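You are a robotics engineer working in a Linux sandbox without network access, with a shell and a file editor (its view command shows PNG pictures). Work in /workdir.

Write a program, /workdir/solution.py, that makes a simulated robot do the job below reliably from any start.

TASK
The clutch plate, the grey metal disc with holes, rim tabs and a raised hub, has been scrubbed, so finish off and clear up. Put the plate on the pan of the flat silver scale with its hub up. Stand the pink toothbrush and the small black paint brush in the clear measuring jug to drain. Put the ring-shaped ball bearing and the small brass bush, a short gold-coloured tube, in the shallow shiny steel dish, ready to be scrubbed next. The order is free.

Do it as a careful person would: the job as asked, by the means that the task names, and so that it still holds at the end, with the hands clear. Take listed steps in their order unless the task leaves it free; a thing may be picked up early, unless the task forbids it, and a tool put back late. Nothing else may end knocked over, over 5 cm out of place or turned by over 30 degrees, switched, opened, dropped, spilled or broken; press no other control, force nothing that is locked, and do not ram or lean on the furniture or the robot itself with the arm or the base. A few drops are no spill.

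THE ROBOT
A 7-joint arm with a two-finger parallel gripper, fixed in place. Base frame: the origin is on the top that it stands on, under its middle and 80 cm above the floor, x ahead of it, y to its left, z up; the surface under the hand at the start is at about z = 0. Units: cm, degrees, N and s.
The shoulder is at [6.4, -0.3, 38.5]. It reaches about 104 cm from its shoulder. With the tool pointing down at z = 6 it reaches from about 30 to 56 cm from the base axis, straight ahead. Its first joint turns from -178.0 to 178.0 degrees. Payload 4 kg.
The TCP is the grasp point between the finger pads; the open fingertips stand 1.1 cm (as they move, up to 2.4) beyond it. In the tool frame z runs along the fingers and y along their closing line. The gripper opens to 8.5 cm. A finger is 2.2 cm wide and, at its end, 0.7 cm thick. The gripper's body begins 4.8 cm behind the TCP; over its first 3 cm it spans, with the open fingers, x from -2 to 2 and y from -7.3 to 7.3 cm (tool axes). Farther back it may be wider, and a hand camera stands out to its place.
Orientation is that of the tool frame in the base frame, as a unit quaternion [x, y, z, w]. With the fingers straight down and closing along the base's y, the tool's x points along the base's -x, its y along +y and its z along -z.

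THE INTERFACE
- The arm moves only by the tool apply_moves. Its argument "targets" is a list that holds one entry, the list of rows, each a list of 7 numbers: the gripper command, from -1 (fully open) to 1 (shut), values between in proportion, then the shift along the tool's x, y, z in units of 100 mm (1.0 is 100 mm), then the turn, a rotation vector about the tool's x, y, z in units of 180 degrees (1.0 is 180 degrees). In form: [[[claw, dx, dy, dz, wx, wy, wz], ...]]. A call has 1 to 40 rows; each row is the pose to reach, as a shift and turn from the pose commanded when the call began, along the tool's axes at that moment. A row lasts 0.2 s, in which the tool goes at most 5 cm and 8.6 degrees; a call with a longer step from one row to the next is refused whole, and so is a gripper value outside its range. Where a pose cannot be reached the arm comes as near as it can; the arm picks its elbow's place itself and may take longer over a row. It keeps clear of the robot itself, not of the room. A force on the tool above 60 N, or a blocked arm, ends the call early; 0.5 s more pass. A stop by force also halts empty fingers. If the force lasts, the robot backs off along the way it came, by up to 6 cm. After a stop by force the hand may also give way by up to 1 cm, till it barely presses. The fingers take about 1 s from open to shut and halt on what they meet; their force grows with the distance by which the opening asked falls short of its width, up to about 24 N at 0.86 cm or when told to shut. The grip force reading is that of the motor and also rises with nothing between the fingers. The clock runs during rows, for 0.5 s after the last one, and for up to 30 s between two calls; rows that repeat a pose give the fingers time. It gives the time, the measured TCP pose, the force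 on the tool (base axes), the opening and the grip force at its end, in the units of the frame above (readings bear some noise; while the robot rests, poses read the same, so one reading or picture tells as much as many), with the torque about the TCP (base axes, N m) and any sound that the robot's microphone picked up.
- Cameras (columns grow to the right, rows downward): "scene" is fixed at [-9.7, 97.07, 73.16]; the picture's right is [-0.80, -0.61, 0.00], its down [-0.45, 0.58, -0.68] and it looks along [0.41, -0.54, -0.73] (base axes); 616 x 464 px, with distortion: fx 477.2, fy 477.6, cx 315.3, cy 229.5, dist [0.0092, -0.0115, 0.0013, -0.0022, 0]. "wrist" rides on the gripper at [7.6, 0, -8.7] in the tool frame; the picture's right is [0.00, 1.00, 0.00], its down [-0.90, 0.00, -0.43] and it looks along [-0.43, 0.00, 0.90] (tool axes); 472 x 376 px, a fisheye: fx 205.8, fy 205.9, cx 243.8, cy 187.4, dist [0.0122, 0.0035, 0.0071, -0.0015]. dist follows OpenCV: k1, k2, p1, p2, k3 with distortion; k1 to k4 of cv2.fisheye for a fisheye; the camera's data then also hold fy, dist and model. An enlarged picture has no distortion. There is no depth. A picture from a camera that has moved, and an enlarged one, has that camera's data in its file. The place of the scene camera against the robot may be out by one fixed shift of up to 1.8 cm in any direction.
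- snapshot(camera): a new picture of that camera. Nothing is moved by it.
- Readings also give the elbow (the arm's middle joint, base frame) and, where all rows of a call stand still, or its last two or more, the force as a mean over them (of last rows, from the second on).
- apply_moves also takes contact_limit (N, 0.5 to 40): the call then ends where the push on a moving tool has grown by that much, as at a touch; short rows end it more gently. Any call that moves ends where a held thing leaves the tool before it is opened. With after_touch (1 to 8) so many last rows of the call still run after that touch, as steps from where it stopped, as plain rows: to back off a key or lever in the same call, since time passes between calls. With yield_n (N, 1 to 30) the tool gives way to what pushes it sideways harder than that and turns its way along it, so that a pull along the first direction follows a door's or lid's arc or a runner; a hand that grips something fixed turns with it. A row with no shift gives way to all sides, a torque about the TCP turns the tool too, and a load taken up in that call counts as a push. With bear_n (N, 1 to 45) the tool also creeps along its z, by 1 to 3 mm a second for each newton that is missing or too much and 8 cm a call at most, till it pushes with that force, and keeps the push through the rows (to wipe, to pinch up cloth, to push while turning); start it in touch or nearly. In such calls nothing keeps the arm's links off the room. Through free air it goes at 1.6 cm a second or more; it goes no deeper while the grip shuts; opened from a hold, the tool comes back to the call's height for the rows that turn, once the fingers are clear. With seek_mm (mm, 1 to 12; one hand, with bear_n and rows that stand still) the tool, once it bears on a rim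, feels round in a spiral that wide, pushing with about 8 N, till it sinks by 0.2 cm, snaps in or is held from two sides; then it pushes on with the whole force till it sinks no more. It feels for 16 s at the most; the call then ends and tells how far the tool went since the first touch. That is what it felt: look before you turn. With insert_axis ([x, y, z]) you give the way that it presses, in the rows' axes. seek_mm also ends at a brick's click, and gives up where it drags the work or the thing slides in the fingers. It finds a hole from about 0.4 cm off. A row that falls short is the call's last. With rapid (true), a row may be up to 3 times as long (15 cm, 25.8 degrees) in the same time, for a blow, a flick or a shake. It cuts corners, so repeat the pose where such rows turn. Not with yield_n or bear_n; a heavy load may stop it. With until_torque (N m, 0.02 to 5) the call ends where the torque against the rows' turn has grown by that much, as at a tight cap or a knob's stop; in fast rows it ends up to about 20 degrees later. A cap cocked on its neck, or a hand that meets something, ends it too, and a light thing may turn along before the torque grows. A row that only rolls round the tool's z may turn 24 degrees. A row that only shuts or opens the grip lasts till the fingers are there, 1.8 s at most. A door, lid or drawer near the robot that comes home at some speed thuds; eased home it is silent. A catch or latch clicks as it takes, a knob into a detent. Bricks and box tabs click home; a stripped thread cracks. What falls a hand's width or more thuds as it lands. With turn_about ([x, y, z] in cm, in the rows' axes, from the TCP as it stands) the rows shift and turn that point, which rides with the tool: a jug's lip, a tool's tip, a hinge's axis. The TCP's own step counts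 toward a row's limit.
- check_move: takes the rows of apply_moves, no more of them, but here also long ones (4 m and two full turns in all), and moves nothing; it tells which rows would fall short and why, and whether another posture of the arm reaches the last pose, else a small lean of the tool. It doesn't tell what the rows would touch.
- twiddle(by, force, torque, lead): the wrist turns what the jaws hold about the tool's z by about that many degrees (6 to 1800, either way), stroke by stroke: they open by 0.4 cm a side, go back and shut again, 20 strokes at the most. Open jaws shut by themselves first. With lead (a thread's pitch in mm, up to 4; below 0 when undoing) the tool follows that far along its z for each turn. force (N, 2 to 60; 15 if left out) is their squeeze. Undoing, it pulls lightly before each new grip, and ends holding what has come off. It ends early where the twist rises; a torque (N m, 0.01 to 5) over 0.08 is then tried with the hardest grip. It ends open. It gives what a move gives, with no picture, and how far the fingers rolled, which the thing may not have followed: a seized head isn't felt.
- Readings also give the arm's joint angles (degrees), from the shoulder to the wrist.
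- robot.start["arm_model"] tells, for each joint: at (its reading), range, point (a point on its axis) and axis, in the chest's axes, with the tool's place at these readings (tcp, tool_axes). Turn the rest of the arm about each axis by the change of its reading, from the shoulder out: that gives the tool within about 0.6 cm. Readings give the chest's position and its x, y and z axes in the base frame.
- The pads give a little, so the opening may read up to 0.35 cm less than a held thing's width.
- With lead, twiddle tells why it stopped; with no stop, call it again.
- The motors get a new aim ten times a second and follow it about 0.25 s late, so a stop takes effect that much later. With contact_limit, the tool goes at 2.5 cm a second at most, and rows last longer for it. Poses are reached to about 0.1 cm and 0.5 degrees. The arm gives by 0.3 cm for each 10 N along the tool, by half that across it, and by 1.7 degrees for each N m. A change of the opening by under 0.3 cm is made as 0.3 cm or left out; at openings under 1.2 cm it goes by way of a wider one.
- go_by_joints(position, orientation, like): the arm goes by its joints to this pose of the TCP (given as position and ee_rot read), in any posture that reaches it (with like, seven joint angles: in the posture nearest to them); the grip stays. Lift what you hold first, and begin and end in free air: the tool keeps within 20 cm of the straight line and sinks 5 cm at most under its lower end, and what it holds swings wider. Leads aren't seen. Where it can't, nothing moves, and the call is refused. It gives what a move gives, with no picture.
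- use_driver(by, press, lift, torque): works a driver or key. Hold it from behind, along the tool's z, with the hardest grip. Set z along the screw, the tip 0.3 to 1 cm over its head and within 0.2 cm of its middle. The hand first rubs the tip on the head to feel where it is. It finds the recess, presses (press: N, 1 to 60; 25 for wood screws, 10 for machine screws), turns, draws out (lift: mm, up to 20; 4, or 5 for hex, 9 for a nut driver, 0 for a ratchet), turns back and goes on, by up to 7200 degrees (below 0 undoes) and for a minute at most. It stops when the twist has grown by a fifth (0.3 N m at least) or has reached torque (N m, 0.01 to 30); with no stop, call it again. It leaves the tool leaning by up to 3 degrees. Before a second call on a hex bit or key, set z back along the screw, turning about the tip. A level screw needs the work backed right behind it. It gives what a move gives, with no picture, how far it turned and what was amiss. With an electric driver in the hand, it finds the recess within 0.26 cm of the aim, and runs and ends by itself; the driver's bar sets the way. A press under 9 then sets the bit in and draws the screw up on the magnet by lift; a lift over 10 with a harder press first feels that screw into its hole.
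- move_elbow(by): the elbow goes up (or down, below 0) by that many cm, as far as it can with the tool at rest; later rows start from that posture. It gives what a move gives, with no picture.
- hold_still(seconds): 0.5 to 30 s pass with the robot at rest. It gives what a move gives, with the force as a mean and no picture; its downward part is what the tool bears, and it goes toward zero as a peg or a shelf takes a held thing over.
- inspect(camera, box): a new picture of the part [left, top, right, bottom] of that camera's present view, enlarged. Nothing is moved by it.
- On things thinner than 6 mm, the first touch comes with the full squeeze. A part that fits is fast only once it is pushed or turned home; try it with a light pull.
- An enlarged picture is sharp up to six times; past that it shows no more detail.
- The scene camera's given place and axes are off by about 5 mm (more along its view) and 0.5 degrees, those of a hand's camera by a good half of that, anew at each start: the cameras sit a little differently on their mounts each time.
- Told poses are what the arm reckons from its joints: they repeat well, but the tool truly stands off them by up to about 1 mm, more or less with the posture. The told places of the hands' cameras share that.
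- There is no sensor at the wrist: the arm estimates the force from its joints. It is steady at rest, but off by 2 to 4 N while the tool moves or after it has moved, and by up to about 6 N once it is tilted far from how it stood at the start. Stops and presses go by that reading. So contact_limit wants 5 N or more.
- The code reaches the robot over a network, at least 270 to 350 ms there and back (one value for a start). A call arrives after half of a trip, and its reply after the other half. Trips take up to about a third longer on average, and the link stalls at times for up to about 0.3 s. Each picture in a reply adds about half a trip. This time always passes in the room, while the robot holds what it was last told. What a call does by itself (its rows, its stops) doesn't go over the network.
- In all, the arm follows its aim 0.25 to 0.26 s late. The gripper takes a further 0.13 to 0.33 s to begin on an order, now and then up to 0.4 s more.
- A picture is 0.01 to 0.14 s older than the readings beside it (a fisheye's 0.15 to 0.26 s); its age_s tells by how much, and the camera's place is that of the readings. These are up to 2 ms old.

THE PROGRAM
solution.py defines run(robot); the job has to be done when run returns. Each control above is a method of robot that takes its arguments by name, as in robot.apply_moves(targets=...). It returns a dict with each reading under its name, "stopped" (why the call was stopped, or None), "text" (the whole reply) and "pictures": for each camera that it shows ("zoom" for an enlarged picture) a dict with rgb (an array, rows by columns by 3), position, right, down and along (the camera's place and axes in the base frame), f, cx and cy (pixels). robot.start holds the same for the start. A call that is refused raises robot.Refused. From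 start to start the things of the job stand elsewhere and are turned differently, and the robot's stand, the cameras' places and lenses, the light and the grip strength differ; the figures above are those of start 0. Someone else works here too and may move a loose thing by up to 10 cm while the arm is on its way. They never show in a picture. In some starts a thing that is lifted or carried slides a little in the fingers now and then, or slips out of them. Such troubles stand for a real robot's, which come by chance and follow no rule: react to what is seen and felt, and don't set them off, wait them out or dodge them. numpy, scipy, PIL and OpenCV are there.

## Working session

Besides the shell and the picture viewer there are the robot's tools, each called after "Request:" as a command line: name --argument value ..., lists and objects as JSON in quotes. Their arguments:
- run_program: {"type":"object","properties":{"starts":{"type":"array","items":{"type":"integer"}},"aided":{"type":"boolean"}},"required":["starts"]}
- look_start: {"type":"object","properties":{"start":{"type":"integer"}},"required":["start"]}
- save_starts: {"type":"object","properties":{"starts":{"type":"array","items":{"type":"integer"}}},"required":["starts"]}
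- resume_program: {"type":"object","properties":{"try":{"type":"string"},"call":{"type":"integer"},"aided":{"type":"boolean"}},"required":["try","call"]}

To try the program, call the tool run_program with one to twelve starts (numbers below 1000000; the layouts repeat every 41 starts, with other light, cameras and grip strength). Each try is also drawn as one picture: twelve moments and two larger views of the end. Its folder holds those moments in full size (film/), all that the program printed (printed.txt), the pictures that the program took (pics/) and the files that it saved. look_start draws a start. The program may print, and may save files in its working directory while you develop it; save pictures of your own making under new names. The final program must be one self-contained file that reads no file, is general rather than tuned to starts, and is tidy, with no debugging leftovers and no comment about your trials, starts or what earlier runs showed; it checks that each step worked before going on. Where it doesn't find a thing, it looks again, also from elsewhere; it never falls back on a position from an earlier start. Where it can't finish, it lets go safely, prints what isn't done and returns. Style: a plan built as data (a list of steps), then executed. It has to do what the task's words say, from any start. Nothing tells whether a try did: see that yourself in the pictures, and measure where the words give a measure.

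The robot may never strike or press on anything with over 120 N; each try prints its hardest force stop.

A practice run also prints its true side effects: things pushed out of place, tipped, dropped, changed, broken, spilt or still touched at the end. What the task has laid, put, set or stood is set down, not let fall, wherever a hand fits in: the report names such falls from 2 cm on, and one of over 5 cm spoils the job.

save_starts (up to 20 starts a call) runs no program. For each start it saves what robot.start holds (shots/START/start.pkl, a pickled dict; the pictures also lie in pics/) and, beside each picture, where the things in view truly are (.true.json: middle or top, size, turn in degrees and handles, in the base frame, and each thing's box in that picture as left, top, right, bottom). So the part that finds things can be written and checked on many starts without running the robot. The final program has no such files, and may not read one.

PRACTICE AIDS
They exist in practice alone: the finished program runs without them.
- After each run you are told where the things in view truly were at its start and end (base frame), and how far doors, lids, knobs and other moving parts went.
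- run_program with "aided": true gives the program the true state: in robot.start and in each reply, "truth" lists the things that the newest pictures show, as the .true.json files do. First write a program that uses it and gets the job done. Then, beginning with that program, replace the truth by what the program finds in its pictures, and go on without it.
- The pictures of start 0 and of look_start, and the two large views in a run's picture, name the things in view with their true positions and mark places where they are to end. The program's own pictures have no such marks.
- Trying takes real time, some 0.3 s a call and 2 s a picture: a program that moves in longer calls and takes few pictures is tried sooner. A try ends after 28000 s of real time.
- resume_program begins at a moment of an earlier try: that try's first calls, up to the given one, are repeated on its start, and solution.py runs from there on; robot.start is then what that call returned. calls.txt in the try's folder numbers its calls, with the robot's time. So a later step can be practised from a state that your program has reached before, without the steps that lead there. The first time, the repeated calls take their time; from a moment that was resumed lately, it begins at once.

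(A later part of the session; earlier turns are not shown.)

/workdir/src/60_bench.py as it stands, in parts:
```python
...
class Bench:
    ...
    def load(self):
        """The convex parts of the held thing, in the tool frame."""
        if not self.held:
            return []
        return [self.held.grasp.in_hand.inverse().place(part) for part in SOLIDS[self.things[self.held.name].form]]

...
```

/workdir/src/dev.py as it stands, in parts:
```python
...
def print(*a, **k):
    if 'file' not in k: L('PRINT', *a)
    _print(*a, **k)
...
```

```bash
cd /workdir && cat src/70_job.py src/dev.py
```

```text
# -------------------------------------------------------------------------------------- the job

def lies_on_the_pan(bench, step):
    scale = bench.things[step.target].pose
    match = bench.best_match(bench.views_of(step.target, scale.at, 2), step.thing, scale.place(PAN), 2)
    return match if is_sure(match) and length(match.pose.at - scale.place(PAN)) < 1.8 else None


def lies_in_the_dish(bench, step):
    dish = bench.things[step.target].pose
    match = bench.best_match(bench.views_of(step.target, dish.at, 2), step.thing, dish.at, 6)
    if not is_sure(match):
        return None
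    return match if length(match.pose.place(solid(match.form))[:, :2] - dish.at[:2]).max() < 7.0 else None


def stands_in_the_jug(bench, step):
    jug = bench.things[step.target].pose
    views = []
    for places in ([(-16, 0), (16, 0)], [(0, 20)]):
        for aside, beyond in places:
            bench.go_to_see(step.target, jug.at, aside, beyond)
            views += bench.views(bench.arm.box_round(jug.place(cone(6, 0, 9, 20, 3))), 190, {"toothbrush"} - {step.thing})
        match = bench.standing_match(views, step.thing)
        if match.score >= 0.85 * LOOKS[match.form].sure:
            return match
    return None


# goals: the poses that the thing may be set down in; check: its match, if it is seen to be where it belongs.
Step = namedtuple("Step", "thing target goals check words")
PLAN = [
    Step("bush", "dish", at_the_side_of, lies_in_the_dish, "put the brass bush in the steel dish"),
    Step("bearing", "dish", amid, lies_in_the_dish, "put the ball bearing in the steel dish"),
    Step("plate", "scale", on_the_pan, lies_on_the_pan, "put the clutch plate on the scale's pan, hub up"),
    Step("paint brush", "jug", leaning_in, stands_in_the_jug, "stand the paint brush in the jug"),
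    Step("toothbrush", "jug", leaning_in, stands_in_the_jug, "stand the toothbrush in the jug"),
]
TRIES = 7
CRAMPED = 3.0
EMPTY_GAP = 0.5
STEADY = 1.3


class Job:
    """Carries out steps on the bench."""

    def __init__(self, robot):
        self.bench = Bench(robot)
        self.arm = self.bench.arm
        self.things = self.bench.things
        self.known_places = []
        self.blocked = []
        self.mishaps = (Setback, robot.Refused)

    def take_stock(self):
        found = self.bench.survey(list(dict.fromkeys(name for step in PLAN for name in (step.target, step.thing))))
        self.known_places = [self.things[name].pose.at * [1, 1, 0] for name in found if name in HOLDS]

    def spare_goals(self, form):
        """Poses on the bare bench: where the things to be cleared up lay, and between those places."""
        return handy_on_the_bench([(a + b) / 2 for a, b in itertools.combinations_with_replacement(self.known_places, 2)], form)

    def distrust(self, pose, angle):
        """A cost for being at a pose, or turned from it by less than an angle, at which something went wrong before."""
        return 3 * sum(length(pose.at - other.at) < 1.2 and Rotation.from_matrix(pose.axes.T @ other.axes).magnitude()
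                       <= np.radians(angle) for other in self.blocked)

    def sift(self, name, goals):
        """The free ones of a thing's goals, and the room there: what it is set down on is no obstacle."""
        form = self.things[name].form
        room = self.bench.room(name, goals[0].pose.place(solid(form))[:, 2].min() if goals else 0.0)
        goals = [goal._replace(cost=goal.cost + self.distrust(goal.pose, 180)) for goal in goals]
        return free_goals(form, goals, room), room

    def grasps_for(self, name, holds, goals):
        """The three best grasps by which a thing can be set down at one of the goals."""
        match = self.things[name]
        goals, room = self.sift(name, goals)
        options = [grasp._replace(cost=grasp.cost + self.distrust(match.pose.then(grasp.at_pick), 12))
                   for grasp in grasps(match, holds, self.bench.room(name, match.pose.at[2]))[:10]]
        costs = [grasp.cost + release(grasp, goals, room, match.pose.then(grasp.at_pick))[0] for grasp in options]
        return [options[i] for i in np.argsort(costs)[:3] if costs[i] < np.inf]

    def choices(self, step):
        """Grasps from the best on, each with whether it finishes the step or only moves the thing to a handier place."""
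        form = self.things[step.thing].form
        direct = self.grasps_for(step.thing, HOLDS[form], step.goals(self.things[step.target].pose, form))
        yield from ((grasp, True) for grasp in direct if grasp.cost < CRAMPED)
        bar = min((grasp.cost - 1 for grasp in direct), default=np.inf)
        spare = self.grasps_for(step.thing, HOLDS[form] + SPARE_HOLDS.get(form, []), self.spare_goals(form))
        yield from ((grasp, False) for grasp in spare if grasp.cost < bar and form in SPARE_HOLDS)
        yield from ((grasp, True) for grasp in direct if grasp.cost >= CRAMPED)
        yield from ((grasp, False) for grasp in spare)

    def close_in(self, name, plan, aim):
        """Bring the hand to just above its work at a thing, which may be moved meanwhile. Returns what aim() does.

        plan() gives a way to a place for looking and a choice; aim(choice, planned match) makes the last free move.
        """
        confirmed = False
        for _ in range(5):
            planned = self.things[name]
            way, choice = plan()
            self.arm.go(way)
            seen = self.bench.glance(name)
            if not seen and not confirmed:
                self.bench.locate(name)
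            measured = self.things[name]
            steady = change(planned, measured) < STEADY
            if steady and (seen or confirmed):
                aimed = aim(choice, planned)
                self.bench.glance(name)
                steady = change(measured, self.things[name]) < STEADY
                if steady:
                    return aimed
            confirmed = steady
        raise Setback(f"the {name} does not stay in place")

    def pick(self, step):
        """Take the thing up. Returns whether the grasp serves to finish the step."""
        def plan():
            for grasp, final in self.choices(step):
                tool = self.things[step.thing].pose.then(grasp.at_pick)
                way = self.bench.route(backed_off(tool, LOOKING_HEIGHT), [tool])
                if way:
                    return way, (grasp, final)
            raise Setback(f"there is no way to grasp the {step.thing}")

        def aim(choice, planned):
            pose = self.things[step.thing].pose
            tool = (pose if LOOKS[planned.form].symmetry == 360 else Pose(pose.at, planned.pose.axes)).then(choice[0].at_pick)
            self.arm.set_gap(choice[0].opening)
            self.arm.go([backed_off(tool, LIFT)])
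            return tool, *choice

        tool, grasp, final = self.close_in(step.thing, plan, aim)
        if self.arm.lower(tool) > 0.5:
            self.blocked.append(tool)
            self.arm.follow([backed_off(tool, LIFT)])
            raise Setback(f"the fingers met something above the {step.thing}")
        self.arm.set_gap(0)
        if not max(EMPTY_GAP, grasp.width - 0.9) < self.arm.gap < grasp.width + 0.6:
            self.blocked.append(tool)
            self.arm.set_gap(grasp.opening)
            self.arm.follow([backed_off(tool, LIFT)])
            raise Setback(f"the fingers missed the {step.thing}")
        self.bench.held = Held(step.thing, grasp)
        self.arm.go([backed_off(tool, LIFT)], 1.5)
        return final

    def set_down(self, goals_of, target=None):
        """Carry the held thing to the best of goals_of(its form), lower it, let go and lift the hand clear."""
        name = self.bench.held.name
        form = self.things[name].form

        def plan():
            goals, room = self.sift(name, goals_of(form))
            grasp = self.bench.held.grasp
            for _ in range(6):
                _, goal = release(grasp, goals, room, self.arm.tool)
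                if not goal:
                    break
                tool = goal.pose.then(grasp.in_hand)
                way = self.bench.route(tool.raised(goal.approach), [tool])
                if way:
                    return way, goal
                goals = [other for other in goals if not np.allclose(other.pose.axes, goal.pose.axes)]
            raise Setback(f"there is no way to set the {name} down")

        def aim(goal, planned):
            if target == "jug":
                self.bench.measure_held_brush()
            pose = goal.pose.shifted(self.things[target].pose.at - planned.pose.at)
            self.arm.go([pose.then(self.bench.held.grasp.in_hand).raised(goal.approach)])
            return goal._replace(pose=pose)

        if target:
            goal = self.close_in(target, plan, aim)
        else:
            way, goal = plan()
            self.arm.go(way)
        if self.arm.gap < EMPTY_GAP:
            raise Setback(f"the {name} slipped out of the fingers")
        if self.arm.lower(goal.pose.then(self.bench.held.grasp.in_hand).raised(-0.1)) > 1.5:
            self.blocked.append(goal.pose)
            raise Setback(f"the {name} met something on the way down")
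        self.things[name] = self.things[name]._replace(pose=goal.pose)
        self.let_go(self.arm.tool.at[2] + 8)

    def let_go(self, height):
        """Open the fingers a little, lift the hand to a height, and open them wide."""
        self.arm.set_gap(self.arm.gap + OPENING_TO_LEAVE)
        self.bench.held = None
        self.arm.go([within_reach(self.arm.tool.raised(max(0, height - self.arm.tool.at[2])))], 2.0)
        self.arm.set_gap(FULL_GAP)

    def recover(self):
        """After a setback: set down what is still held, or note where it fell, and lift the hand clear."""
        self.arm.settle()
        held = self.bench.held
        if held and self.arm.gap >= EMPTY_GAP:
            self.arm.go([within_reach(self.arm.tool.raised(2))])
            self.set_down(self.spare_goals)
            return
        if held:
            lost = self.arm.tool.then(held.grasp.in_hand.inverse())
            self.things[held.name] = self.things[held.name]._replace(pose=level(lost.at * [1, 1, 0], lost.yaw))
        self.let_go(13)

    def is_done(self, step):
        """Look whether the step's thing is where it belongs, if it may be."""
        places = [self.things[name].pose.at[:2] for name in (step.thing, step.target) if name in self.things]
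        if len(places) == 2 and length(places[0] - places[1]) > 14:
            return False
        self.bench.locate(step.target)
        match = step.check(self.bench, step)
        if match:
            self.things[step.thing] = match
        return match is not None

    def seek(self, step):
        """Find the step's thing anew. Returns whether it turns out to be where it belongs."""
        if self.is_done(step):
            return True
        self.bench.locate(step.thing)
        return self.is_done(step)

    def carry_out(self, step, look_first):
        """Work at a step until it is seen to be done or the tries are used up. Returns which."""
        set_back = False
        for tries_left in range(TRIES, -1, -1):
            try:
                if set_back:
                    self.recover()
                set_back = False
                if not self.known_places:
                    self.take_stock()
                if (look_first or not {step.thing, step.target} <= set(self.things)) and self.seek(step):
                    return True
                if not tries_left:
                    break
                look_first = self.pick(step)
                if look_first:
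                    self.set_down(lambda form: step.goals(self.things[step.target].pose, form), step.target)
                else:
                    self.set_down(self.spare_goals)
            except self.mishaps as setback:
                print(f"Setback: {setback}.")
                set_back = look_first = True
        self.let_go_safely()
        return False

    def let_go_safely(self):
        try:
            self.recover()
        except self.mishaps:
            if self.bench.held:
                self.arm.lower(self.arm.tool.raised(-self.arm.tool.at[2]))
                self.arm.set_gap(self.arm.gap + OPENING_TO_LEAVE)
                self.bench.held = None
            self.arm.follow([within_reach(self.arm.tool.raised(10))])


def run(robot):
    job = Job(robot)
    for last_look in (False, True):
        done = [job.carry_out(step, last_look) for step in PLAN]
    for step, is_done in zip(PLAN, done):
        print(("Done: " if is_done else "NOT DONE: ") + step.words)


# ---- development wrapper (not part of the final program)
import pickle, time, traceback, functools
_T0 = time.time()
_log = open('log.txt', 'w')
_S = dict(truth={}, clock=0, pics=[], n=0, tag='', calls=0)
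_TN = {'plate':'clutch plate','scale':'parts scale pan','dish':'bolt dish','jug':'measuring jug','bearing':'ball bearing','bush':'brass bush','lying bush':'brass bush','toothbrush':'toothbrush','paint brush':'oil brush'}
def L(*a):
    print(f"[{_S['calls']:3d} {_S['clock']:5.0f}s cpu{time.process_time():4.0f}]", *a, file=_log, flush=True)
def _r(x, n=1): return np.round(np.asarray(x, float), n).tolist()
def _true(n):
    t = _S['truth'].get(_TN[n])
    if not t: return None
    p = np.array(t.get('centre', t.get('top')), float); y = t['yaw']
    if n == 'jug': p = p - 1.5 * heading(y)
    if n == 'scale': y += 90; p = p - 1.8 * heading(y)
    if n == 'paint brush': y += 180
    return p, y, t.get('tilt')
def _m(m):
    if m is None: return 'None'
    s = f"{m.form} {m.score:.2f} at {_r(m.pose.at)} yaw {m.pose.yaw:.0f}"
    if abs(m.pose.axes[2, 0]) > .1: s += f" lean {np.degrees(np.arccos(m.pose.axes[2,0])):.0f}"
    t = _true(m.form)
    if t: s += f" | err {_r((m.pose.at - t[0])[:2], 2)} yaw {(m.pose.yaw - t[1] + 180) % 360 - 180:.0f} z {t[0][2]} tilt {t[2]}"
    return s
class _Spy:
    def __init__(s, robot):
        s.r = robot; s.start = robot.start; s.Refused = robot.Refused; s.note(robot.start)
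    def note(s, r):
        for t in r.get('truth') or []:
            o = _S['truth'].get(t['name'])
            held = _S.get('bench') and _S['bench'].held
            if held and _TN[held.name] == t['name']:
                if 'position' in r:
                    tool = Pose(np.array(r['position']), Rotation.from_quat(r['ee_rot']).as_matrix())
                    want = tool.then(held.grasp.in_hand.inverse()); pts = solid(held.name)
                    off = want.inverse().place(t['centre']) - [0, 0, pts[:, 2].max() / 2]
                    el = np.degrees(np.arcsin(abs(want.axes[2, 0]))) if 'brush' in held.name else np.degrees(np.arccos(min(1, want.axes[2, 2])))
                    _S['inhand'] = f"INHAND {_r(off, 2)} tilt {t['tilt']}/{el:.0f}"
            elif o and 'centre' in t and length(np.subtract(o['centre'], t['centre'])) > .5 and t['name'] in _TN.values():
                L('   TRUTH moved', t['name'], o['centre'], '->', t['centre'], 'yaw', o['yaw'], t['yaw'], 'tilt', t['tilt'])
            _S['truth'][t['name']] = t
        _S['clock'] = r.get('clock', _S['clock'])
    def __getattr__(s, k):
        def f(**kw):
            if _S['calls'] > 800 or time.time() - _T0 > 2700: raise SystemError('development guard: too long')
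            r = getattr(s.r, k)(**kw); s.note(r); _S['calls'] += 1
            if k == 'apply_moves':
                L(f"  move {len(kw['targets'][0])}{'cl' if 'contact_limit' in kw else ''} {_r(r['position'])} gap {r['finger_gap']} {r['gripper_force']:.0f}N Fz {r['force'][2]} j {[round(j) for j in r['joint angles']]}".replace(', ', ','), _S.pop('inhand', ''), *(['STOP', r['stopped'][:60]] if r['stopped'] else []), *[l for l in r['text'].split('\n') if 'sound' in l.lower() or 'heard' in l.lower()])
            if k == 'check_move' and 'every row is in reach' not in r['text']: L('  CHECK', r['text'][:260].replace('\n', ' '))
            if k == 'inspect': _S['pics'].append(dict(r['pictures']['zoom']))
            return r
        return f
def _wrap(cls, name, show):
    f = getattr(cls, name)
    def g(self, *a, **k):
        n0 = len(_S['pics'])
        r = f(self, *a, **k); show(self, r, a, k, n0); return r
    setattr(cls, name, g)
def _keep(b, what, name, pics, extra=None):
    _S['n'] += 1
    d = dict(what=what, name=name, pics=pics, tool=tuple(b.arm.tool), gap=b.arm.gap, load=b.load(), truth=dict(_S['truth']), things={k: (m.form, tuple(m.pose), m.score) for k, m in b.things.items()}, extra=extra)
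    pickle.dump(d, open(f"k{_S['n']:03d}_{what}_{name.replace(' ', '')}.pkl", 'wb'))
    return _S['n']
def _views(b, r, a, k, n0): _S['prev2'] = _S.get('prev', []); _S['prev'] = _S.get('last', []); _S['last'] = _S['pics'][n0:]; _S['pics'] = []
_wrap(Bench, 'views', _views)
_wrap(Bench, 'best_match', lambda b, r, a, k, n0: L('match', _keep(b, 'near' if 'yaws' in k else 'look', a[1], _S['last'], (a[2], a[3])), 'r', a[3], _m(r)))
_wrap(Bench, 'standing_match', lambda b, r, a, k, n0: L('standing', _keep(b, 'stand', a[1], _S.get('prev2', [])[:len(a[0]) - 2] + _S['prev'] + _S['last']), _m(r)))
_mh = Bench.measure_held_brush
def _mh2(b):
    n0 = len(_S['pics']); old = b.held.grasp.in_hand; _mh(b); d = old.then(b.held.grasp.in_hand.inverse())
    L('in hand', _keep(b, 'held', b.held.name, _S['pics'][n0:], tuple(old)), 'UNSEEN' if old is b.held.grasp.in_hand else (_r(d.at, 2), _r(Rotation.from_matrix(d.axes).as_rotvec(degrees=True))))
Bench.measure_held_brush = _mh2
def _surveyed(b, r, a, k, n0):
    L('survey', a, 'clutter', len(b.clutter)); np.save('clutter.npy', b.clutter.astype(np.float16))
    for m in b.things.values(): L('   ', _m(m))
_wrap(Bench, 'survey', _surveyed)
_wrap(Bench, 'route', lambda b, r, a, k, n0: L('route to', _r(to_polar(a[0]), 0), r and (len(r), 'top', round(max(p.at[2] for p in r)))))
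_choices = Job.choices
def _ch(self, step):
    for g, final in _choices(self, step):
        L('CHOICE', step.thing, 'final' if final else 'STAGING', f'cost {g.cost:.2f} tilt {np.degrees(np.arcsin(g.in_hand.axes[2,0])):.0f} at', _r(g.at_pick.at), 'width', g.width); yield g, final
Job.choices = _ch
_wrap(Bench, '__init__', lambda b, r, a, k, n0: _S.update(bench=b))
_print = print
def print(*a, **k):
    if 'file' not in k: L('PRINT', *a)
    _print(*a, **k)
_run = run
def run(robot):
    try: _run(_Spy(robot))
    except Exception: L(traceback.format_exc()); raise
```

```bash
cd /workdir && cat src/20_shapes.py src/25_solids.py src/30_vision.py src/35_stereo.py
```

```text
# ------------------------------------------------------------------------------ the things' looks
# A look is a table of probes in the thing's own frame (origin under its middle, x along it):
# point (3), direction of the edge there (3), and weights for edge, pink and gold.

def edge(corners, z, weight=1.0):
    """Probes along a level polyline."""
    corners = np.asarray(corners, float)
    run = np.r_[0, np.cumsum(length(np.diff(corners, axis=0)))]
    marks = np.linspace(0, run[-1], max(int(run[-1] / 0.45), 12) + 1)
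    ends = np.column_stack([np.interp(marks, run, c) for c in corners.T] + [np.full(len(marks), z)])
    along = np.diff(ends, axis=0)
    weights = np.tile([weight / len(along), 0, 0], (len(along), 1))
    return np.hstack([ends[:-1] + along / 2, along / length(along)[:, None], weights])


def circle(radius, x=0.0, y=0.0, arc=(0, 360)):
    return radius * heading(np.linspace(*arc, 49))[:, :2] + [x, y]


def oblong(x0, x1, half, corner=0.0):
    turns = [(x1 - corner, half - corner), (x0 + corner, half - corner),
             (x0 + corner, corner - half), (x1 - corner, corner - half)]
    points = np.vstack([circle(corner, x, y, (90 * i, 90 * i + 90)) for i, (x, y) in enumerate(turns)])
    return np.vstack([points, points[:1]])


def mirrored(side):
    side = np.array(side, float)
    return np.vstack([side[::-1] * [1, -1], side])


def tint(corners, z, pink=0.0, gold=0.0):
    """Probes along a level polyline that ask for a colour (or, with weights below 0, for its absence)."""
    probes = edge(corners, z)
    probes[:, 6:] = probes[:, 6:7] * [0, pink, gold]
    return probes


# Each brush has the end that it will stand on at -x. The jug has its handle at +x.
TOOTHBRUSH_SIDE = [(-9.5, 0), (-9.3, 0.5), (-8.7, 0.7), (-3, 0.66), (0, 0.57), (2.5, 0.33), (3.7, 0.33), (4.6, 0.65)]
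PAINT_BRUSH_SIDE = [(8.8, 0), (8.7, 0.4), (8.3, 0.8), (7.3, 1.1), (6.5, 1.15), (5, 1.0), (3, 0.75), (2.2, 0.75),
                    (1.2, 1.05), (0, 1.55), (-1.35, 1.9)]
SPOUT_SIDE = [(-7.2, 0), (-7, 0.8), (-6, 2.3), (-5, 3.7), (-3.8, 4.52)]
BRUSH_MIDDLE = 0.65
JUG_RIM, JUG_FLOOR = 14.5, 0.4
DISH_RIM, DISH_FLOOR = 4.2, 1.4
PAN = np.array([1.8, 0.0, 1.8])

# symmetry: the turn after which the look repeats (0 for a round thing); sure: the score that proves it.
Look = namedtuple("Look", "probes symmetry sure")
LOOKS = {
    "plate": Look(np.vstack([edge(circle(0.82), 3.4, 0.25), edge(circle(1.36), 3.4, 0.15), edge(circle(5.75), 0.6, 0.15)]
                            + [edge(circle(r), 0.6, 0.15) for r in (2.8, 4.5, 5.2)]), 0, 0.45),
    "scale": Look(np.vstack([edge(oblong(-11, 11, 8.45, 2), 1.8, 0.7), edge(oblong(-9.9, -7.5, 3), 1.8, 0.2),
                             edge(circle(0.88, -8.65, -5.5), 1.8, 0.1)]), 360, 0.45),
    "dish": Look(np.vstack([edge(circle(7.45), DISH_RIM, 0.55), edge(circle(6.3), DISH_FLOOR, 0.45),
                            edge(circle(4.7), DISH_FLOOR, -0.3)]), 0, 0.45),
    "jug": Look(np.vstack([edge(circle(5.9, arc=(-130, 130)), JUG_RIM, 0.4), edge(mirrored(SPOUT_SIDE), JUG_RIM, 0.2),
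                           edge(circle(4.85), JUG_FLOOR, 0.3), edge(circle(3.9), JUG_FLOOR, -0.25)]
                          + [edge([(6.2, y), (9.8, y)], 12.5, 0.05) for y in (-1.05, 1.05)]), 360, 0.35),
    "bearing": Look(np.vstack([edge(circle(r), 1.5, 0.25) for r in (2.56, 2.22, 1.47, 1.12)]
                              + [edge(circle(3.6), 1.5, -0.4)]), 0, 0.55),
    "bush": Look(np.vstack([edge(circle(0.77), 2.2, 0.25), edge(circle(0.52), 2.2, 0.25),
                            tint(circle(0.65), 2.2, gold=0.5), tint(circle(2.2), 2.2, gold=-0.5)]), 0, 0.5),
    "lying bush": Look(np.vstack([edge(oblong(-1.1, 1.1, 0.8), 0.9, 0.5), tint(oblong(-0.8, 0.8, 0.35), 1.4, gold=0.5),
                                  tint(oblong(-2.2, 2.2, 1.9), 0.9, gold=-0.5)]), 180, 0.5),
    "toothbrush": Look(np.vstack([edge(mirrored(TOOTHBRUSH_SIDE), 0.6, 0.5), tint([(-9, 0), (4.4, 0)], 0.6, pink=0.35),
                                  tint([(-9.3, 0), (-8.5, 0)], 0.6, pink=0.15), tint([(-9.9, 0), (-11, 0)], 0.6, pink=-0.2),
                                  tint(oblong(-10.5, 4.5, 1.6), 0.6, pink=-0.5)]), 360, 0.7),
    "paint brush": Look(np.vstack([edge(mirrored(PAINT_BRUSH_SIDE), 0.7, 0.45), edge(circle(0.32, 7.9), 1.1, 0.1)]
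                                  + [edge([(x, -1.8), (x, 1.8)], 1.1, 0.1) for x in (-1.35, -4.35)]
                                  + [edge([(-1.4, y), (-8.6, 1.03 * y)], 0.7, 0.08) for y in (-2, 2)]
                                  + [edge([(-5, y), (-8.4, y)], 1.1, 0.03) for y in (-1.2, 0, 1.2)]), 360, 0.4),
}
FORMS = {"bush": ("bush", "lying bush")}


# ------------------------------------------------------------------- solids, as clouds of points

def block(x0, x1, y0, y1, z0, z1, spacing=0.7):
    """Points on the faces of a box."""
    low, high = np.array([x0, y0, z0]), np.array([x1, y1, z1])
    points = grid(*[np.linspace(a, b, int((b - a) / spacing) + 2) for a, b in zip(low, high)])
    return points[((points == low) | (points == high)).any(1)]


def cone(r0, z0, r1, z1, spacing=0.5):
    """Points on the surface that a line sweeps round the z axis."""
    rings = np.linspace([r0, z0], [r1, z1], int(np.hypot(r1 - r0, z1 - z0) / spacing) + 2)
    return np.vstack([r * heading(np.linspace(0, 360, int(2 * np.pi * r / spacing) + 4)) + z * UP for r, z in rings])


SOLIDS = {
    "plate": [cone(6.15, 0, 1.7, 1, 0.8), cone(1.7, 1, 1.37, 3.4)],
    "scale": [block(-11, 11, -8.5, 8.5, 0, PAN[2])],
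    "dish": [cone(6.3, DISH_FLOOR, 7.4, DISH_RIM)],
    "jug": [cone(4.8, JUG_FLOOR, 5.8, JUG_RIM), block(6, 10.2, -1.1, 1.1, 3, 13), block(-7.2, -6, -1.5, 1.5, 12, JUG_RIM)],
    "bearing": [np.vstack([cone(0, 0, 2.6, 0), cone(2.6, 0, 2.6, 1.5)])],
    "bush": [cone(0.8, 0, 0.8, 2.2)],
    "lying bush": [block(-1.1, 1.1, -0.8, 0.8, 0, 1.6)],
    "toothbrush": [block(-9.5, 4.7, -0.7, 0.7, 0, 1), block(4.7, 9.5, -0.8, 0.8, 0, 1.5)],
    "paint brush": [block(-8.8, -1.3, -2.05, 2.05, 0, 1.3), block(-1.3, 0.6, -1.5, 1.5, 0, 1.3), block(0.6, 8.8, -1.1, 1.1, 0, 1.3)],
}
STAND = block(-10, 11.7, -21.3, 21.3, 0, 10.3, 1.2)
FULL_GAP = 8.5
PAD_HALF_WIDTH = 1.12


def solid(form):
    return np.vstack(SOLIDS[form])


def fingertip(gap):
    """How far the fingertips stand beyond the TCP: the fingers swing on links."""
    return np.sqrt(5.7 ** 2 - (gap / 2 - 0.51) ** 2) - 3.2


def gripper(gap):
    """The convex parts of the fingers and the palm, in the tool frame."""
    tip, inner = fingertip(gap), gap / 2
    finger = [block(-PAD_HALF_WIDTH, PAD_HALF_WIDTH, inner, inner + 0.75, tip - 1.5, tip),
              block(-PAD_HALF_WIDTH, PAD_HALF_WIDTH, inner, inner + 1.35, tip - 3.8, tip - 1.5),
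              block(-1.9, 1.9, inner - 0.2, inner + 1.4, -4.6, tip - 3.8, 1.0),
              block(-1.4, 1.4, inner + 1.4, inner + 3.2, -4.6, tip - 4.5, 1.0)]
    reach = 6.1 + 0.15 * gap
    return finger + [part * [1, -1, 1] for part in finger] + [block(-1.95, 1.95, -reach, reach, -9.5, -4.6, 1.3)]


WRIST_AND_CAMERA = np.vstack([cone(4.3, -9.7, 4.3, -25, 2), cone(6.5, -25, 6.5, -37, 2.5), block(-5.3, -3.3, -2, 2, -12.1, -8.3, 1.5),
                              block(3.7, 9.9, -1.4, 1.4, -12.7, -8.4, 1.5), block(3.7, 7.7, -4.7, 4.7, -17, -13.4, 1.8)])


@functools.lru_cache
def hand(gap):
    return np.vstack(gripper(gap) + [WRIST_AND_CAMERA])

# --------------------------------------------------------------------------------------- vision

FINEST = 0.045  # cm to a pixel: the looks are not exact enough for finer detail


def lookup(image, pixels):
    """Values of an image at an array (rows, columns, 2) of pixel places; 0 outside it."""
    pixels = pixels.astype(np.float32)
    parts = [cv2.remap(image, pixels[i:i + 30000], None, cv2.INTER_LINEAR) for i in range(0, len(pixels), 30000)]
    return np.concatenate(parts).reshape(*pixels.shape[:2], -1)


def camera_of(picture):
    return Pose(np.array(picture["position"], float), np.column_stack([picture[k] for k in ("right", "down", "along")]))


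class View:
    """An enlarged picture, redrawn as it falls on the bench top, so that level circles stay circles.

    Its cues are the edge direction (cosine and sine of twice the angle), pink and gold. Blockers are
    convex clouds of points that hide what is behind them. With a frame, all is reckoned in that frame.
    """

    def __init__(self, picture, blockers, frame=level([0, 0, 0])):
        camera = frame.inverse().then(camera_of(picture))
        self.eye = camera.at
        rows, columns = picture["rgb"].shape[:2]
        lens = np.array([[picture["f"], 0, picture["cx"]], [0, picture["f"], picture["cy"]], [0, 0, 1]]) @ camera.axes.T
        to_ray = np.linalg.inv(lens).T
        rays = np.c_[np.vstack([grid([0, columns], [0, rows]), [columns / 2, rows / 2]]), np.ones(5)] @ to_ray
        depth = self.eye[2] / np.maximum(-rays[:, 2], 1e-3)
        pixel = min(depth[4], 3 * self.eye[2]) / picture["f"]
        self.step = float(max(pixel, FINEST))
        span = rays[:, :2] * depth[:, None]
        middle = span[4] * pixel * picture["f"] / depth[4]
        span = self.eye[:2] + np.clip(span, middle - 450 * self.step, middle + 450 * self.step)
        self.corner = span.min(0)
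        size = tuple(np.ceil(np.ptp(span, axis=0) / self.step).astype(int) + 1)
        to_picture = lens @ np.column_stack([[self.step, 0, 0], [0, self.step, 0], np.r_[self.corner, 0] - self.eye])

        def flatten(image, border):
            flags = cv2.INTER_LINEAR | cv2.WARP_INVERSE_MAP
            return cv2.warpPerspective(image.astype(np.float32), to_picture, size, flags=flags, borderMode=border)

        rays = np.c_[grid(range(rows), range(columns))[:, ::-1], np.ones(rows * columns)] @ to_ray
        free = (rays[:, 2] < -0.2 * length(rays)).reshape(rows, columns).astype(np.uint8)
        for points in blockers:
            spots = (frame.inverse().place(points) - self.eye) @ lens.T
            spots = spots[spots[:, 2] > 1]
            if len(spots):
                cv2.fillConvexPoly(free, cv2.convexHull((spots[:, :2] / spots[:, 2:]).astype(np.int32)), 0)
        seen = cv2.erode(flatten(free, cv2.BORDER_CONSTANT), np.ones((7, 7))) > 0.99
        self.seen = seen.astype(np.float32)
        rgb = cv2.GaussianBlur(picture["rgb"].astype(np.float32), (0, 0), 0.5 * (self.step / pixel - 1) + 0.1)
        light = cv2.GaussianBlur(np.log(flatten(rgb, cv2.BORDER_REPLICATE) + 12), (0, 0), 0.8)
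        self.grey = light.mean(2)
        self.cues = np.zeros((*seen.shape, 4), np.float32)
        if seen.any():
            self.cues[seen] = np.dstack([*self.edges(light, seen), *self.colours(light, seen)])[seen]

    @staticmethod
    def edges(light, seen):
        dx, dy = cv2.Sobel(light, -1, 1, 0), cv2.Sobel(light, -1, 0, 1)
        cosine, sine, power = (cv2.GaussianBlur(part.sum(2), (0, 0), 0.8)
                               for part in (dy * dy - dx * dx, -2 * dx * dy, dx * dx + dy * dy))
        power += 5 * np.median(power[seen]) + 1e-6
        return cosine / power, sine / power

    @staticmethod
    def colours(light, seen):
        red, yellow = light[..., 0] - light[..., 1], light[..., 1] - light[..., 2]
        red, yellow = red - np.median(red[seen]), yellow - np.median(yellow[seen])
        pink = (red - np.maximum(yellow, 0) - 0.15) / 0.2
        gold = np.minimum((yellow - 0.12) / 0.2, red / 0.1)
        return np.clip(pink, 0, 1), np.clip(gold, 0, 1)

    def pixels(self, points):
        spread = self.eye[2] / np.maximum(self.eye[2] - points[..., 2:], 1e-3)
        return (self.eye[:2] + (points[..., :2] - self.eye[:2]) * spread - self.corner) / self.step

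    def match(self, probes, origins, axes):
        """For many poses of a look: the summed answer of its probes, and the share of them in view.

        Both count for less where the look is seen edge-on, since any line would fit it then.
        """
        points = origins[:, None] + probes[:, :3] @ axes.transpose(0, 2, 1)
        pixels = self.pixels(points)
        dx, dy = np.moveaxis(self.pixels(points + 0.1 * probes[:, 3:6] @ axes.transpose(0, 2, 1)) - pixels, -1, 0)
        cues = lookup(self.cues, pixels)
        aligned = (cues[..., 0] * (dx * dx - dy * dy) + cues[..., 1] * 2 * dx * dy) / (dx * dx + dy * dy + 1e-9)
        answer = aligned @ probes[:, 6] + cues[..., 2] @ probes[:, 7] + cues[..., 3] @ probes[:, 8]
        share = lookup(self.seen, pixels)[..., 0] @ np.maximum(probes[:, 6:].sum(1), 0)
        facing = np.abs((axes[:, :, 2] * (origins - self.eye)).sum(1)) / length(origins - self.eye)
        return np.array([answer, share]) * np.clip((facing - 0.15) / 0.25, 0, 1)


def score(views, probes, origins, axes):
    """How well poses of a look fit the views: about 0 for nothing there, up to 1, and less if partly hidden."""
    answer, share = np.sum([view.match(probes, origins, axes) for view in views], axis=0)
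    return answer / np.maximum(share, np.sqrt(share + 0.01))


def refine(views, probes, poses_of, guess, steps):
    """Climb to the best pose near a guess. poses_of turns rows of parameters into origins and axes."""
    best, steps = np.array(guess, float), np.array(steps, float)
    offsets = grid(*[[0, -1, 1] if step else [0] for step in steps])
    shrunk = 0
    for _ in range(30):
        tries = best + offsets * steps / 2 ** shrunk
        scores = score(views, probes, *poses_of(tries))
        best = tries[scores.argmax()]
        shrunk += scores.argmax() == 0
        if shrunk > 3:
            break
    return float(scores.max()), best


def lying(rows):
    """Poses of a thing on a level surface, from rows of x, y, z and yaw."""
    return rows[:, :3], about(UP, rows[:, 3])


def rough_scores(views, look, centre, radius, floor, step, yaws):
    """The best score and yaw of a look at each place of a square grid, with the views laid over one another."""
    pad = int(length(look.probes[:, :2]).max() / step) + 2
    marks = np.arange(-int(radius / step) - pad, int(radius / step) + pad + 1) * step
    places = np.dstack(np.meshgrid(marks + centre[0], marks + centre[1]))
    soft = [cv2.GaussianBlur(view.cues, (0, 0), 0.5 * step / view.step) for view in views]
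    layers = {}
    for z in np.unique(look.probes[:, 2]):
        points = np.dstack([places, np.full(places.shape[:2], z + floor)])
        pixels = [view.pixels(points) for view in views]
        count = sum(lookup(view.seen, at) for view, at in zip(views, pixels))
        layers[z] = sum(lookup(cues, at) for cues, at in zip(soft, pixels)) / np.maximum(count, 1)
    best = np.full((len(marks) - 2 * pad,) * 2, -1.0)
    best_yaw = np.zeros_like(best)
    for yaw in np.arange(*yaws, min(120 / pad, 15)) if look.symmetry else [0]:
        total = 0
        for z, layer in layers.items():
            probes = look.probes[look.probes[:, 2] == z]
            x, y = np.round((probes[:, :3] @ about(UP, yaw).T)[:, :2] / step).astype(int).T + pad
            twice = heading(2 * (bearing_of(probes[:, 3:6]) + yaw))[:, :2]
            stamp = np.zeros((2 * pad + 1, 2 * pad + 1, 4), np.float32)
            np.add.at(stamp, (y, x), np.hstack([twice * probes[:, 6:7], probes[:, 7:]]))
            total = total + cv2.matchTemplate(layer, stamp, cv2.TM_CCORR)
        best_yaw[total > best] = yaw
        best = np.maximum(best, total)
    return places[pad:-pad, pad:-pad], best, best_yaw


Match = namedtuple("Match", "form pose score")


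def search(views, form, centre, radius, floor=0.0, step=0.2, count=4, yaws=(0, 360)):
    """The best matches of a look on a level surface round a centre, best first."""
    look = LOOKS[form]
    places, rough, best_yaws = rough_scores(views, look, centre, radius, floor, step, yaws)
    peaks = np.argwhere(rough == ndimage.maximum_filter(rough, int(3 / step)))
    flips = (0, 180) if look.symmetry == 360 and np.ptp(yaws) > 180 else (0,)
    steps = [step, step, 0, 2 if look.symmetry else 0]
    matches = []
    for row, column in peaks[np.argsort(-rough[tuple(peaks.T)])[:count]]:
        guess = np.r_[places[row, column], floor, best_yaws[row, column]]
        showing = [view for view in views if view.match(look.probes, *lying(guess[None]))[1][0] > 0.02]
        for flip in flips if showing else ():
            value, best = refine(showing, look.probes, lying, guess + [0, 0, 0, flip], steps)
            matches.append(Match(form, level(best[:3], best[3]), value))
    return sorted(matches, key=lambda match: -match.score)


def texture(views, places):
    """The fine grain of the bench as one camera place's views show it, and where they show it."""
    total, count = 0, 0
    for view in views:
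        grain = cv2.GaussianBlur(view.grey, (0, 0), 0.1 / view.step) - cv2.GaussianBlur(view.grey, (0, 0), 0.8 / view.step)
        grain /= np.sqrt(cv2.GaussianBlur(grain * grain, (0, 0), 1.0 / view.step)) + 0.004
        pixels = view.pixels(places)
        total = total + lookup(grain * view.seen, pixels)[..., 0]
        count = count + lookup(view.seen, pixels)[..., 0]
    return np.clip(128 + 50 * total / np.maximum(count, 1), 0, 255).astype(np.uint8), count > 0.99


def stereo(first, second, step=0.15, tallest=27.0):
    """Points of the surfaces that two sets of views show, taken from two places at the same height."""
    eye = first[0].eye
    baseline = (second[0].eye - eye) * [1, 1, 0]
    base = length(baseline)
    across, along = np.meshgrid(np.arange(-65, 65, step), np.arange(-60, 60, step))
    places = level(eye * [1, 1, 0], bearing_of(baseline)).place(np.dstack([across, along, 0 * along]))
    (left, in_left), (right, in_right) = texture(first, places), texture(second, places)
    most = int(base * tallest / (eye[2] - tallest) / step) // 16 * 16 + 32
    matcher = cv2.StereoSGBM_create(minDisparity=-16, numDisparities=most, blockSize=9, P1=600, P2=6000, disp12MaxDiff=1,
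                                    uniquenessRatio=12, speckleWindowSize=200, speckleRange=1, preFilterCap=31)
    shift = matcher.compute(left, right).astype(np.float32) / 16
    back = np.dstack(np.meshgrid(np.arange(left.shape[1]), np.arange(left.shape[0]))) - shift[..., None] * [1, 0]
    a, b = left.astype(np.float32) - 128, lookup(right, back)[..., 0].astype(np.float32) - 128
    agree = cv2.blur(a * b, (15, 15)) / np.sqrt(cv2.blur(a * a, (15, 15)) * cv2.blur(b * b, (15, 15)) + 1)
    both = in_left & (lookup(in_right.astype(np.uint8), back)[..., 0] > 0)
    good = (shift > -16) & (agree > 0.6) & (cv2.erode(both.astype(np.uint8), np.ones((9, 9))) > 0)
    share = shift[good] * step / (base + shift[good] * step)
    return places[good] + (eye - places[good]) * share[:, None]
```

```bash
cd /workdir && cat > j0.py <<'E'
import pickle,glob,numpy as np
for i in range(60):
    try: s=pickle.load(open(f'shots/{i}/start.pkl','rb'))
    except Exception as e: continue
    j=s['joint angles']; p=s['position']
    print(i, np.round(p,0).tolist(), np.round(j).astype(int).tolist(), np.round(s['ee_rot'],2).tolist(), np.round(s['elbow']).tolist())
print(s['arm_model'])
E
python3 j0.py; ls runs | tail -20
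```

```text
0 [27.0, 37.0, 36.0] [56, 19, -6, 93, 2, 68, 117] [0.0, 1.0, 0.0, 0.0] [14.0, 11.0, 78.0]
1 [47.0, -27.0, 38.0] [-15, 28, 30, 77, -14, 79, -135] [0.0, 1.0, 0.0, 0.0] [25.0, -6.0, 76.0]
2 [44.0, -14.0, 45.0] [-2, 13, 25, 85, -5, 84, -153] [0.0, 1.0, 0.0, 0.0] [15.0, -1.0, 80.0]
3 [33.0, 35.0, 40.0] [49, 19, -4, 84, 1, 77, 126] [0.0, 1.0, 0.0, 0.0] [15.0, 10.0, 78.0]
4 [42.0, 19.0, 39.0] [-1, 19, -38, 92, 12, 73, 141] [-0.0, 1.0, -0.0, 0.0] [19.0, -1.0, 79.0]
5 [-2.0, -46.0, 37.0] [-97, 23, 5, 84, -2, 73, -78] [0.0, 1.0, -0.0, 0.0] [4.0, -16.0, 77.0]
6 [-2.0, 44.0, 41.0] [98, 20, -3, 81, 1, 78, 78] [0.0, 1.0, 0.0, 0.0] [4.0, 14.0, 78.0]
7 [43.0, -15.0, 45.0] [12, 15, 47, 85, -11, 84, -146] [0.0, 1.0, 0.0, 0.0] [17.0, 2.0, 79.0]
8 [46.0, 4.0, 40.0] [-37, 24, -64, 90, 22, 79, 151] [0.0, 1.0, 0.0, 0.0] [19.0, -11.0, 77.0]
9 [43.0, -22.0, 39.0] [-11, 18, 27, 89, -8, 75, -141] [0.0, 1.0, 0.0, 0.0] [19.0, -3.0, 78.0]
10 [50.0, 20.0, 43.0] [3, 29, -38, 70, 17, 87, 142] [0.0, 1.0, 0.0, 0.0] [26.0, 0.0, 75.0]
11 [51.0, -8.0, 36.0] [20, 27, 47, 87, -20, 75, -151] [0.0, 1.0, 0.0, -0.0] [25.0, 6.0, 76.0]
12 [48.0, 26.0, 39.0] [22, 27, -16, 76, 8, 78, 142] [0.0, 1.0, 0.0, 0.0] [24.0, 7.0, 76.0]
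13 [42.0, 32.0, 44.0] [40, 24, -4, 70, 2, 86, 137] [0.0, 1.0, 0.0, 0.0] [20.0, 10.0, 77.0]
14 [-3.0, 38.0, 43.0] [98, 11, -7, 90, 1, 79, 75] [0.0, 1.0, 0.0, -0.0] [5.0, 8.0, 80.0]
15 [37.0, 27.0, 47.0] [39, 14, -2, 80, 0, 87, 139] [0.0, 1.0, 0.0, 0.0] [14.0, 6.0, 79.0]
16 [46.0, 15.0, 40.0] [-13, 24, -50, 86, 18, 79, 142] [0.0, 1.0, 0.0, 0.0] [22.0, -5.0, 77.0]
17 [29.0, 36.0, 45.0] [58, 15, 2, 80, 0, 84, 124] [0.0, 1.0, 0.0, 0.0] [12.0, 9.0, 79.0]
18 [40.0, 15.0, 39.0] [-15, 15, -49, 98, 12, 72, 143] [0.0, 1.0, 0.0, 0.0] [16.0, -4.0, 79.0]
19 [-2.0, 46.0, 38.0] [96, 23, -5, 82, 2, 75, 79] [0.0, 1.0, 0.0, 0.0] [5.0, 16.0, 77.0]
20 [-5.0, 37.0, 41.0] [93, 12, -16, 92, 3, 76, 71] [0.0, 1.0, 0.0, 0.0] [6.0, 9.0, 80.0]
21 [40.0, -22.0, 47.0] [-15, 13, 24, 81, -5, 87, -141] [0.0, 1.0, -0.0, 0.0] [15.0, -3.0, 79.0]
22 [18.0, 42.0, 42.0] [72, 18, -3, 82, 1, 80, 105] [0.0, 1.0, 0.0, -0.0] [11.0, 12.0, 79.0]
23 [6.0, 37.0, 46.0] [87, 8, -4, 87, 1, 85, 89] [0.0, 1.0, 0.0, 0.0] [7.0, 6.0, 80.0]
24 [39.0, 25.0, 46.0] [21, 15, -22, 81, 6, 86, 137] [-0.0, 1.0, 0.0, 0.0] [16.0, 3.0, 79.0]
25 [55.0, 18.0, 38.0] [-1, 36, -42, 70, 23, 82, 142] [0.0, 1.0, 0.0, 0.0] [30.0, -1.0, 73.0]
26 [46.0, 29.0, 37.0] [26, 28, -15, 78, 7, 75, 138] [0.0, 1.0, 0.0, 0.0] [24.0, 8.0, 76.0]
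27 [45.0, 19.0, 45.0] [-3, 21, -42, 79, 14, 85, 142] [0.0, 1.0, 0.0, 0.0] [21.0, -1.0, 78.0]
28 [16.0, 43.0, 37.0] [71, 20, -8, 88, 3, 72, 101] [0.0, 1.0, 0.0, 0.0] [11.0, 13.0, 78.0]
29 [19.0, 42.0, 41.0] [68, 18, -6, 83, 2, 79, 105] [0.0, 1.0, 0.0, 0.0] [11.0, 12.0, 79.0]
30 [41.0, 35.0, 41.0] [47, 26, 3, 71, -2, 83, 136] [0.0, 1.0, 0.0, 0.0] [19.0, 13.0, 76.0]
31 [-7.0, 37.0, 44.0] [85, 13, -31, 86, 7, 82, 64] [-0.0, 1.0, -0.0, 0.0] [8.0, 9.0, 79.0]
32 [38.0, 24.0, 44.0] [19, 14, -23, 86, 6, 82, 138] [0.0, 1.0, 0.0, 0.0] [16.0, 3.0, 79.0]
33 [54.0, 6.0, 37.0] [-23, 35, -54, 78, 28, 81, 149] [0.0, 1.0, 0.0, 0.0] [28.0, -10.0, 73.0]
34 [31.0, 36.0, 38.0] [52, 19, -4, 89, 1, 72, 124] [-0.0, 1.0, 0.0, 0.0] [15.0, 10.0, 78.0]
35 [45.0, 7.0, 39.0] [-33, 26, -64, 92, 23, 77, 146] [0.0, 1.0, 0.0, 0.0] [20.0, -10.0, 77.0]
36 [-2.0, 46.0, 38.0] [97, 23, -4, 83, 2, 74, 79] [0.0, 1.0, 0.0, 0.0] [5.0, 16.0, 77.0]
37 [28.0, 36.0, 45.0] [59, 16, 2, 81, 0, 84, 122] [0.0, 1.0, 0.0, 0.0] [12.0, 9.0, 79.0]
38 [32.0, 33.0, 44.0] [49, 15, -3, 83, 1, 82, 128] [0.0, 1.0, 0.0, 0.0] [14.0, 8.0, 79.0]
39 [34.0, 31.0, 40.0] [45, 16, -3, 89, 1, 76, 132] [-0.0, 1.0, 0.0, 0.0] [14.0, 8.0, 79.0]
40 [43.0, 16.0, 46.0] [-19, 23, -64, 81, 21, 88, 136] [0.0, 1.0, 0.0, 0.0] [21.0, -6.0, 77.0]
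41 [14.0, 44.0, 42.0] [76, 19, -5, 82, 2, 79, 100] [0.0, 1.0, 0.0, 0.0] [10.0, 13.0, 78.0]
42 [44.0, -15.0, 38.0] [14, 20, 49, 94, -15, 74, -142] [0.0, 1.0, 0.0, 0.0] [20.0, 3.0, 78.0]
43 [50.0, -11.0, 42.0] [19, 24, 51, 81, -18, 84, -149] [0.0, 1.0, 0.0, 0.0] [23.0, 5.0, 77.0]
44 [12.0, 44.0, 45.0] [84, 18, 3, 77, -1, 85, 99] [0.0, 1.0, 0.0, 0.0] [8.0, 13.0, 78.0]
45 [48.0, -26.0, 39.0] [-13, 27, 30, 77, -14, 79, -137] [0.0, 1.0, 0.0, 0.0] [25.0, -5.0, 76.0]
46 [12.0, -45.0, 41.0] [-80, 19, 5, 82, -2, 79, -95] [0.0, 1.0, 0.0, 0.0] [8.0, -14.0, 78.0]
47 [35.0, 33.0, 43.0] [47, 17, -2, 82, 1, 82, 131] [0.0, 1.0, 0.0, 0.0] [15.0, 9.0, 79.0]
48 [46.0, -29.0, 36.0] [-23, 28, 20, 80, -10, 74, -136] [0.0, 1.0, 0.0, 0.0] [24.0, -8.0, 76.0]
49 [34.0, 31.0, 45.0] [45, 14, -3, 82, 1, 84, 132] [0.0, 1.0, 0.0, 0.0] [14.0, 7.0, 79.0]
50 [46.0, -4.0, 42.0] [121, -44, 80, 91, 44, 96, 141] [0.0, 1.0, 0.0, 0.0] [22.0, -24.0, 69.0]
51 [32.0, 33.0, 45.0] [49, 15, -3, 81, 1, 84, 128] [0.0, 1.0, 0.0, 0.0] [13.0, 8.0, 79.0]
52 [40.0, -22.0, 46.0] [-15, 13, 23, 83, -5, 85, -142] [0.0, 1.0, -0.0, 0.0] [15.0, -3.0, 79.0]
53 [47.0, -14.0, 40.0] [15, 22, 50, 87, -17, 78, -144] [0.0, 1.0, -0.0, 0.0] [22.0, 3.0, 77.0]
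54 [45.0, -11.0, 39.0] [14, 16, 40, 94, -10, 74, -152] [-0.0, 1.0, 0.0, 0.0] [18.0, 2.0, 79.0]
55 [28.0, 36.0, 37.0] [56, 18, -3, 92, 1, 70, 121] [0.0, 1.0, 0.0, 0.0] [14.0, 10.0, 78.0]
56 [19.0, 33.0, 46.0] [68, 5, 0, 91, 0, 84, 112] [0.0, 1.0, 0.0, 0.0] [8.0, 3.0, 80.0]
57 [45.0, 8.0, 45.0] [-37, 28, -77, 84, 27, 89, 141] [0.0, 1.0, 0.0, 0.0] [21.0, -12.0, 76.0]
58 [31.0, 42.0, 37.0] [62, 26, 4, 79, -2, 75, 122] [0.0, 1.0, 0.0, -0.0] [15.0, 16.0, 76.0]
59 [44.0, 5.0, 46.0] [-43, 32, -88, 83, 32, 95, 139] [0.0, 1.0, 0.0, 0.0] [21.0, -16.0, 74.0]
{'at': [-43.33, 32.26, -88.12, 82.97, 32.4, 94.89, 138.62], 'range': [[-175.0, 175.0], [-126.0, 126.0], [-175.0, 175.0], [2.0, 145.0], [-175.0, 175.0], [-117.0, 117.0], [-175.0, 175.0]], 'point': [[6.0, 0.0, -12.83], [5.63, -0.39, 0.0], [13.36, -8.56, 17.79], [21.15, -15.88, 35.93], [36.37, -1.78, 38.06], [44.28, 5.2, 38.98], [44.29, 5.22, 22.23]], 'axis': [[0.0, 0.0, 1.0], [0.6862, 0.7274, 0.0], [-0.3882, 0.3662, -0.8457], [-0.5923, 0.6039, 0.5334], [-0.7483, -0.6578, -0.0862], [-0.6602, 0.7511, -0.0005], [-0.0011, -0.0003, 1.0]], 'slides': [False, False, False, False, False, False, False], 'tcp': [44.31, 5.22, 8.03], 'tool_axes': [[-1.0, 0.0011, -0.0011], [0.0011, 1.0, 0.0003], [0.0011, 0.0003, -1.0]]}
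010_start0
011_start0
012_start0
012_start1
012_start3
012_start8
013_start1
013_start3
014_start2
014_start35
014_start5
014_start7
015_start39
015_start46
015_start52
015_start8
016_start50
016_start55
016_start57
016_start8
```

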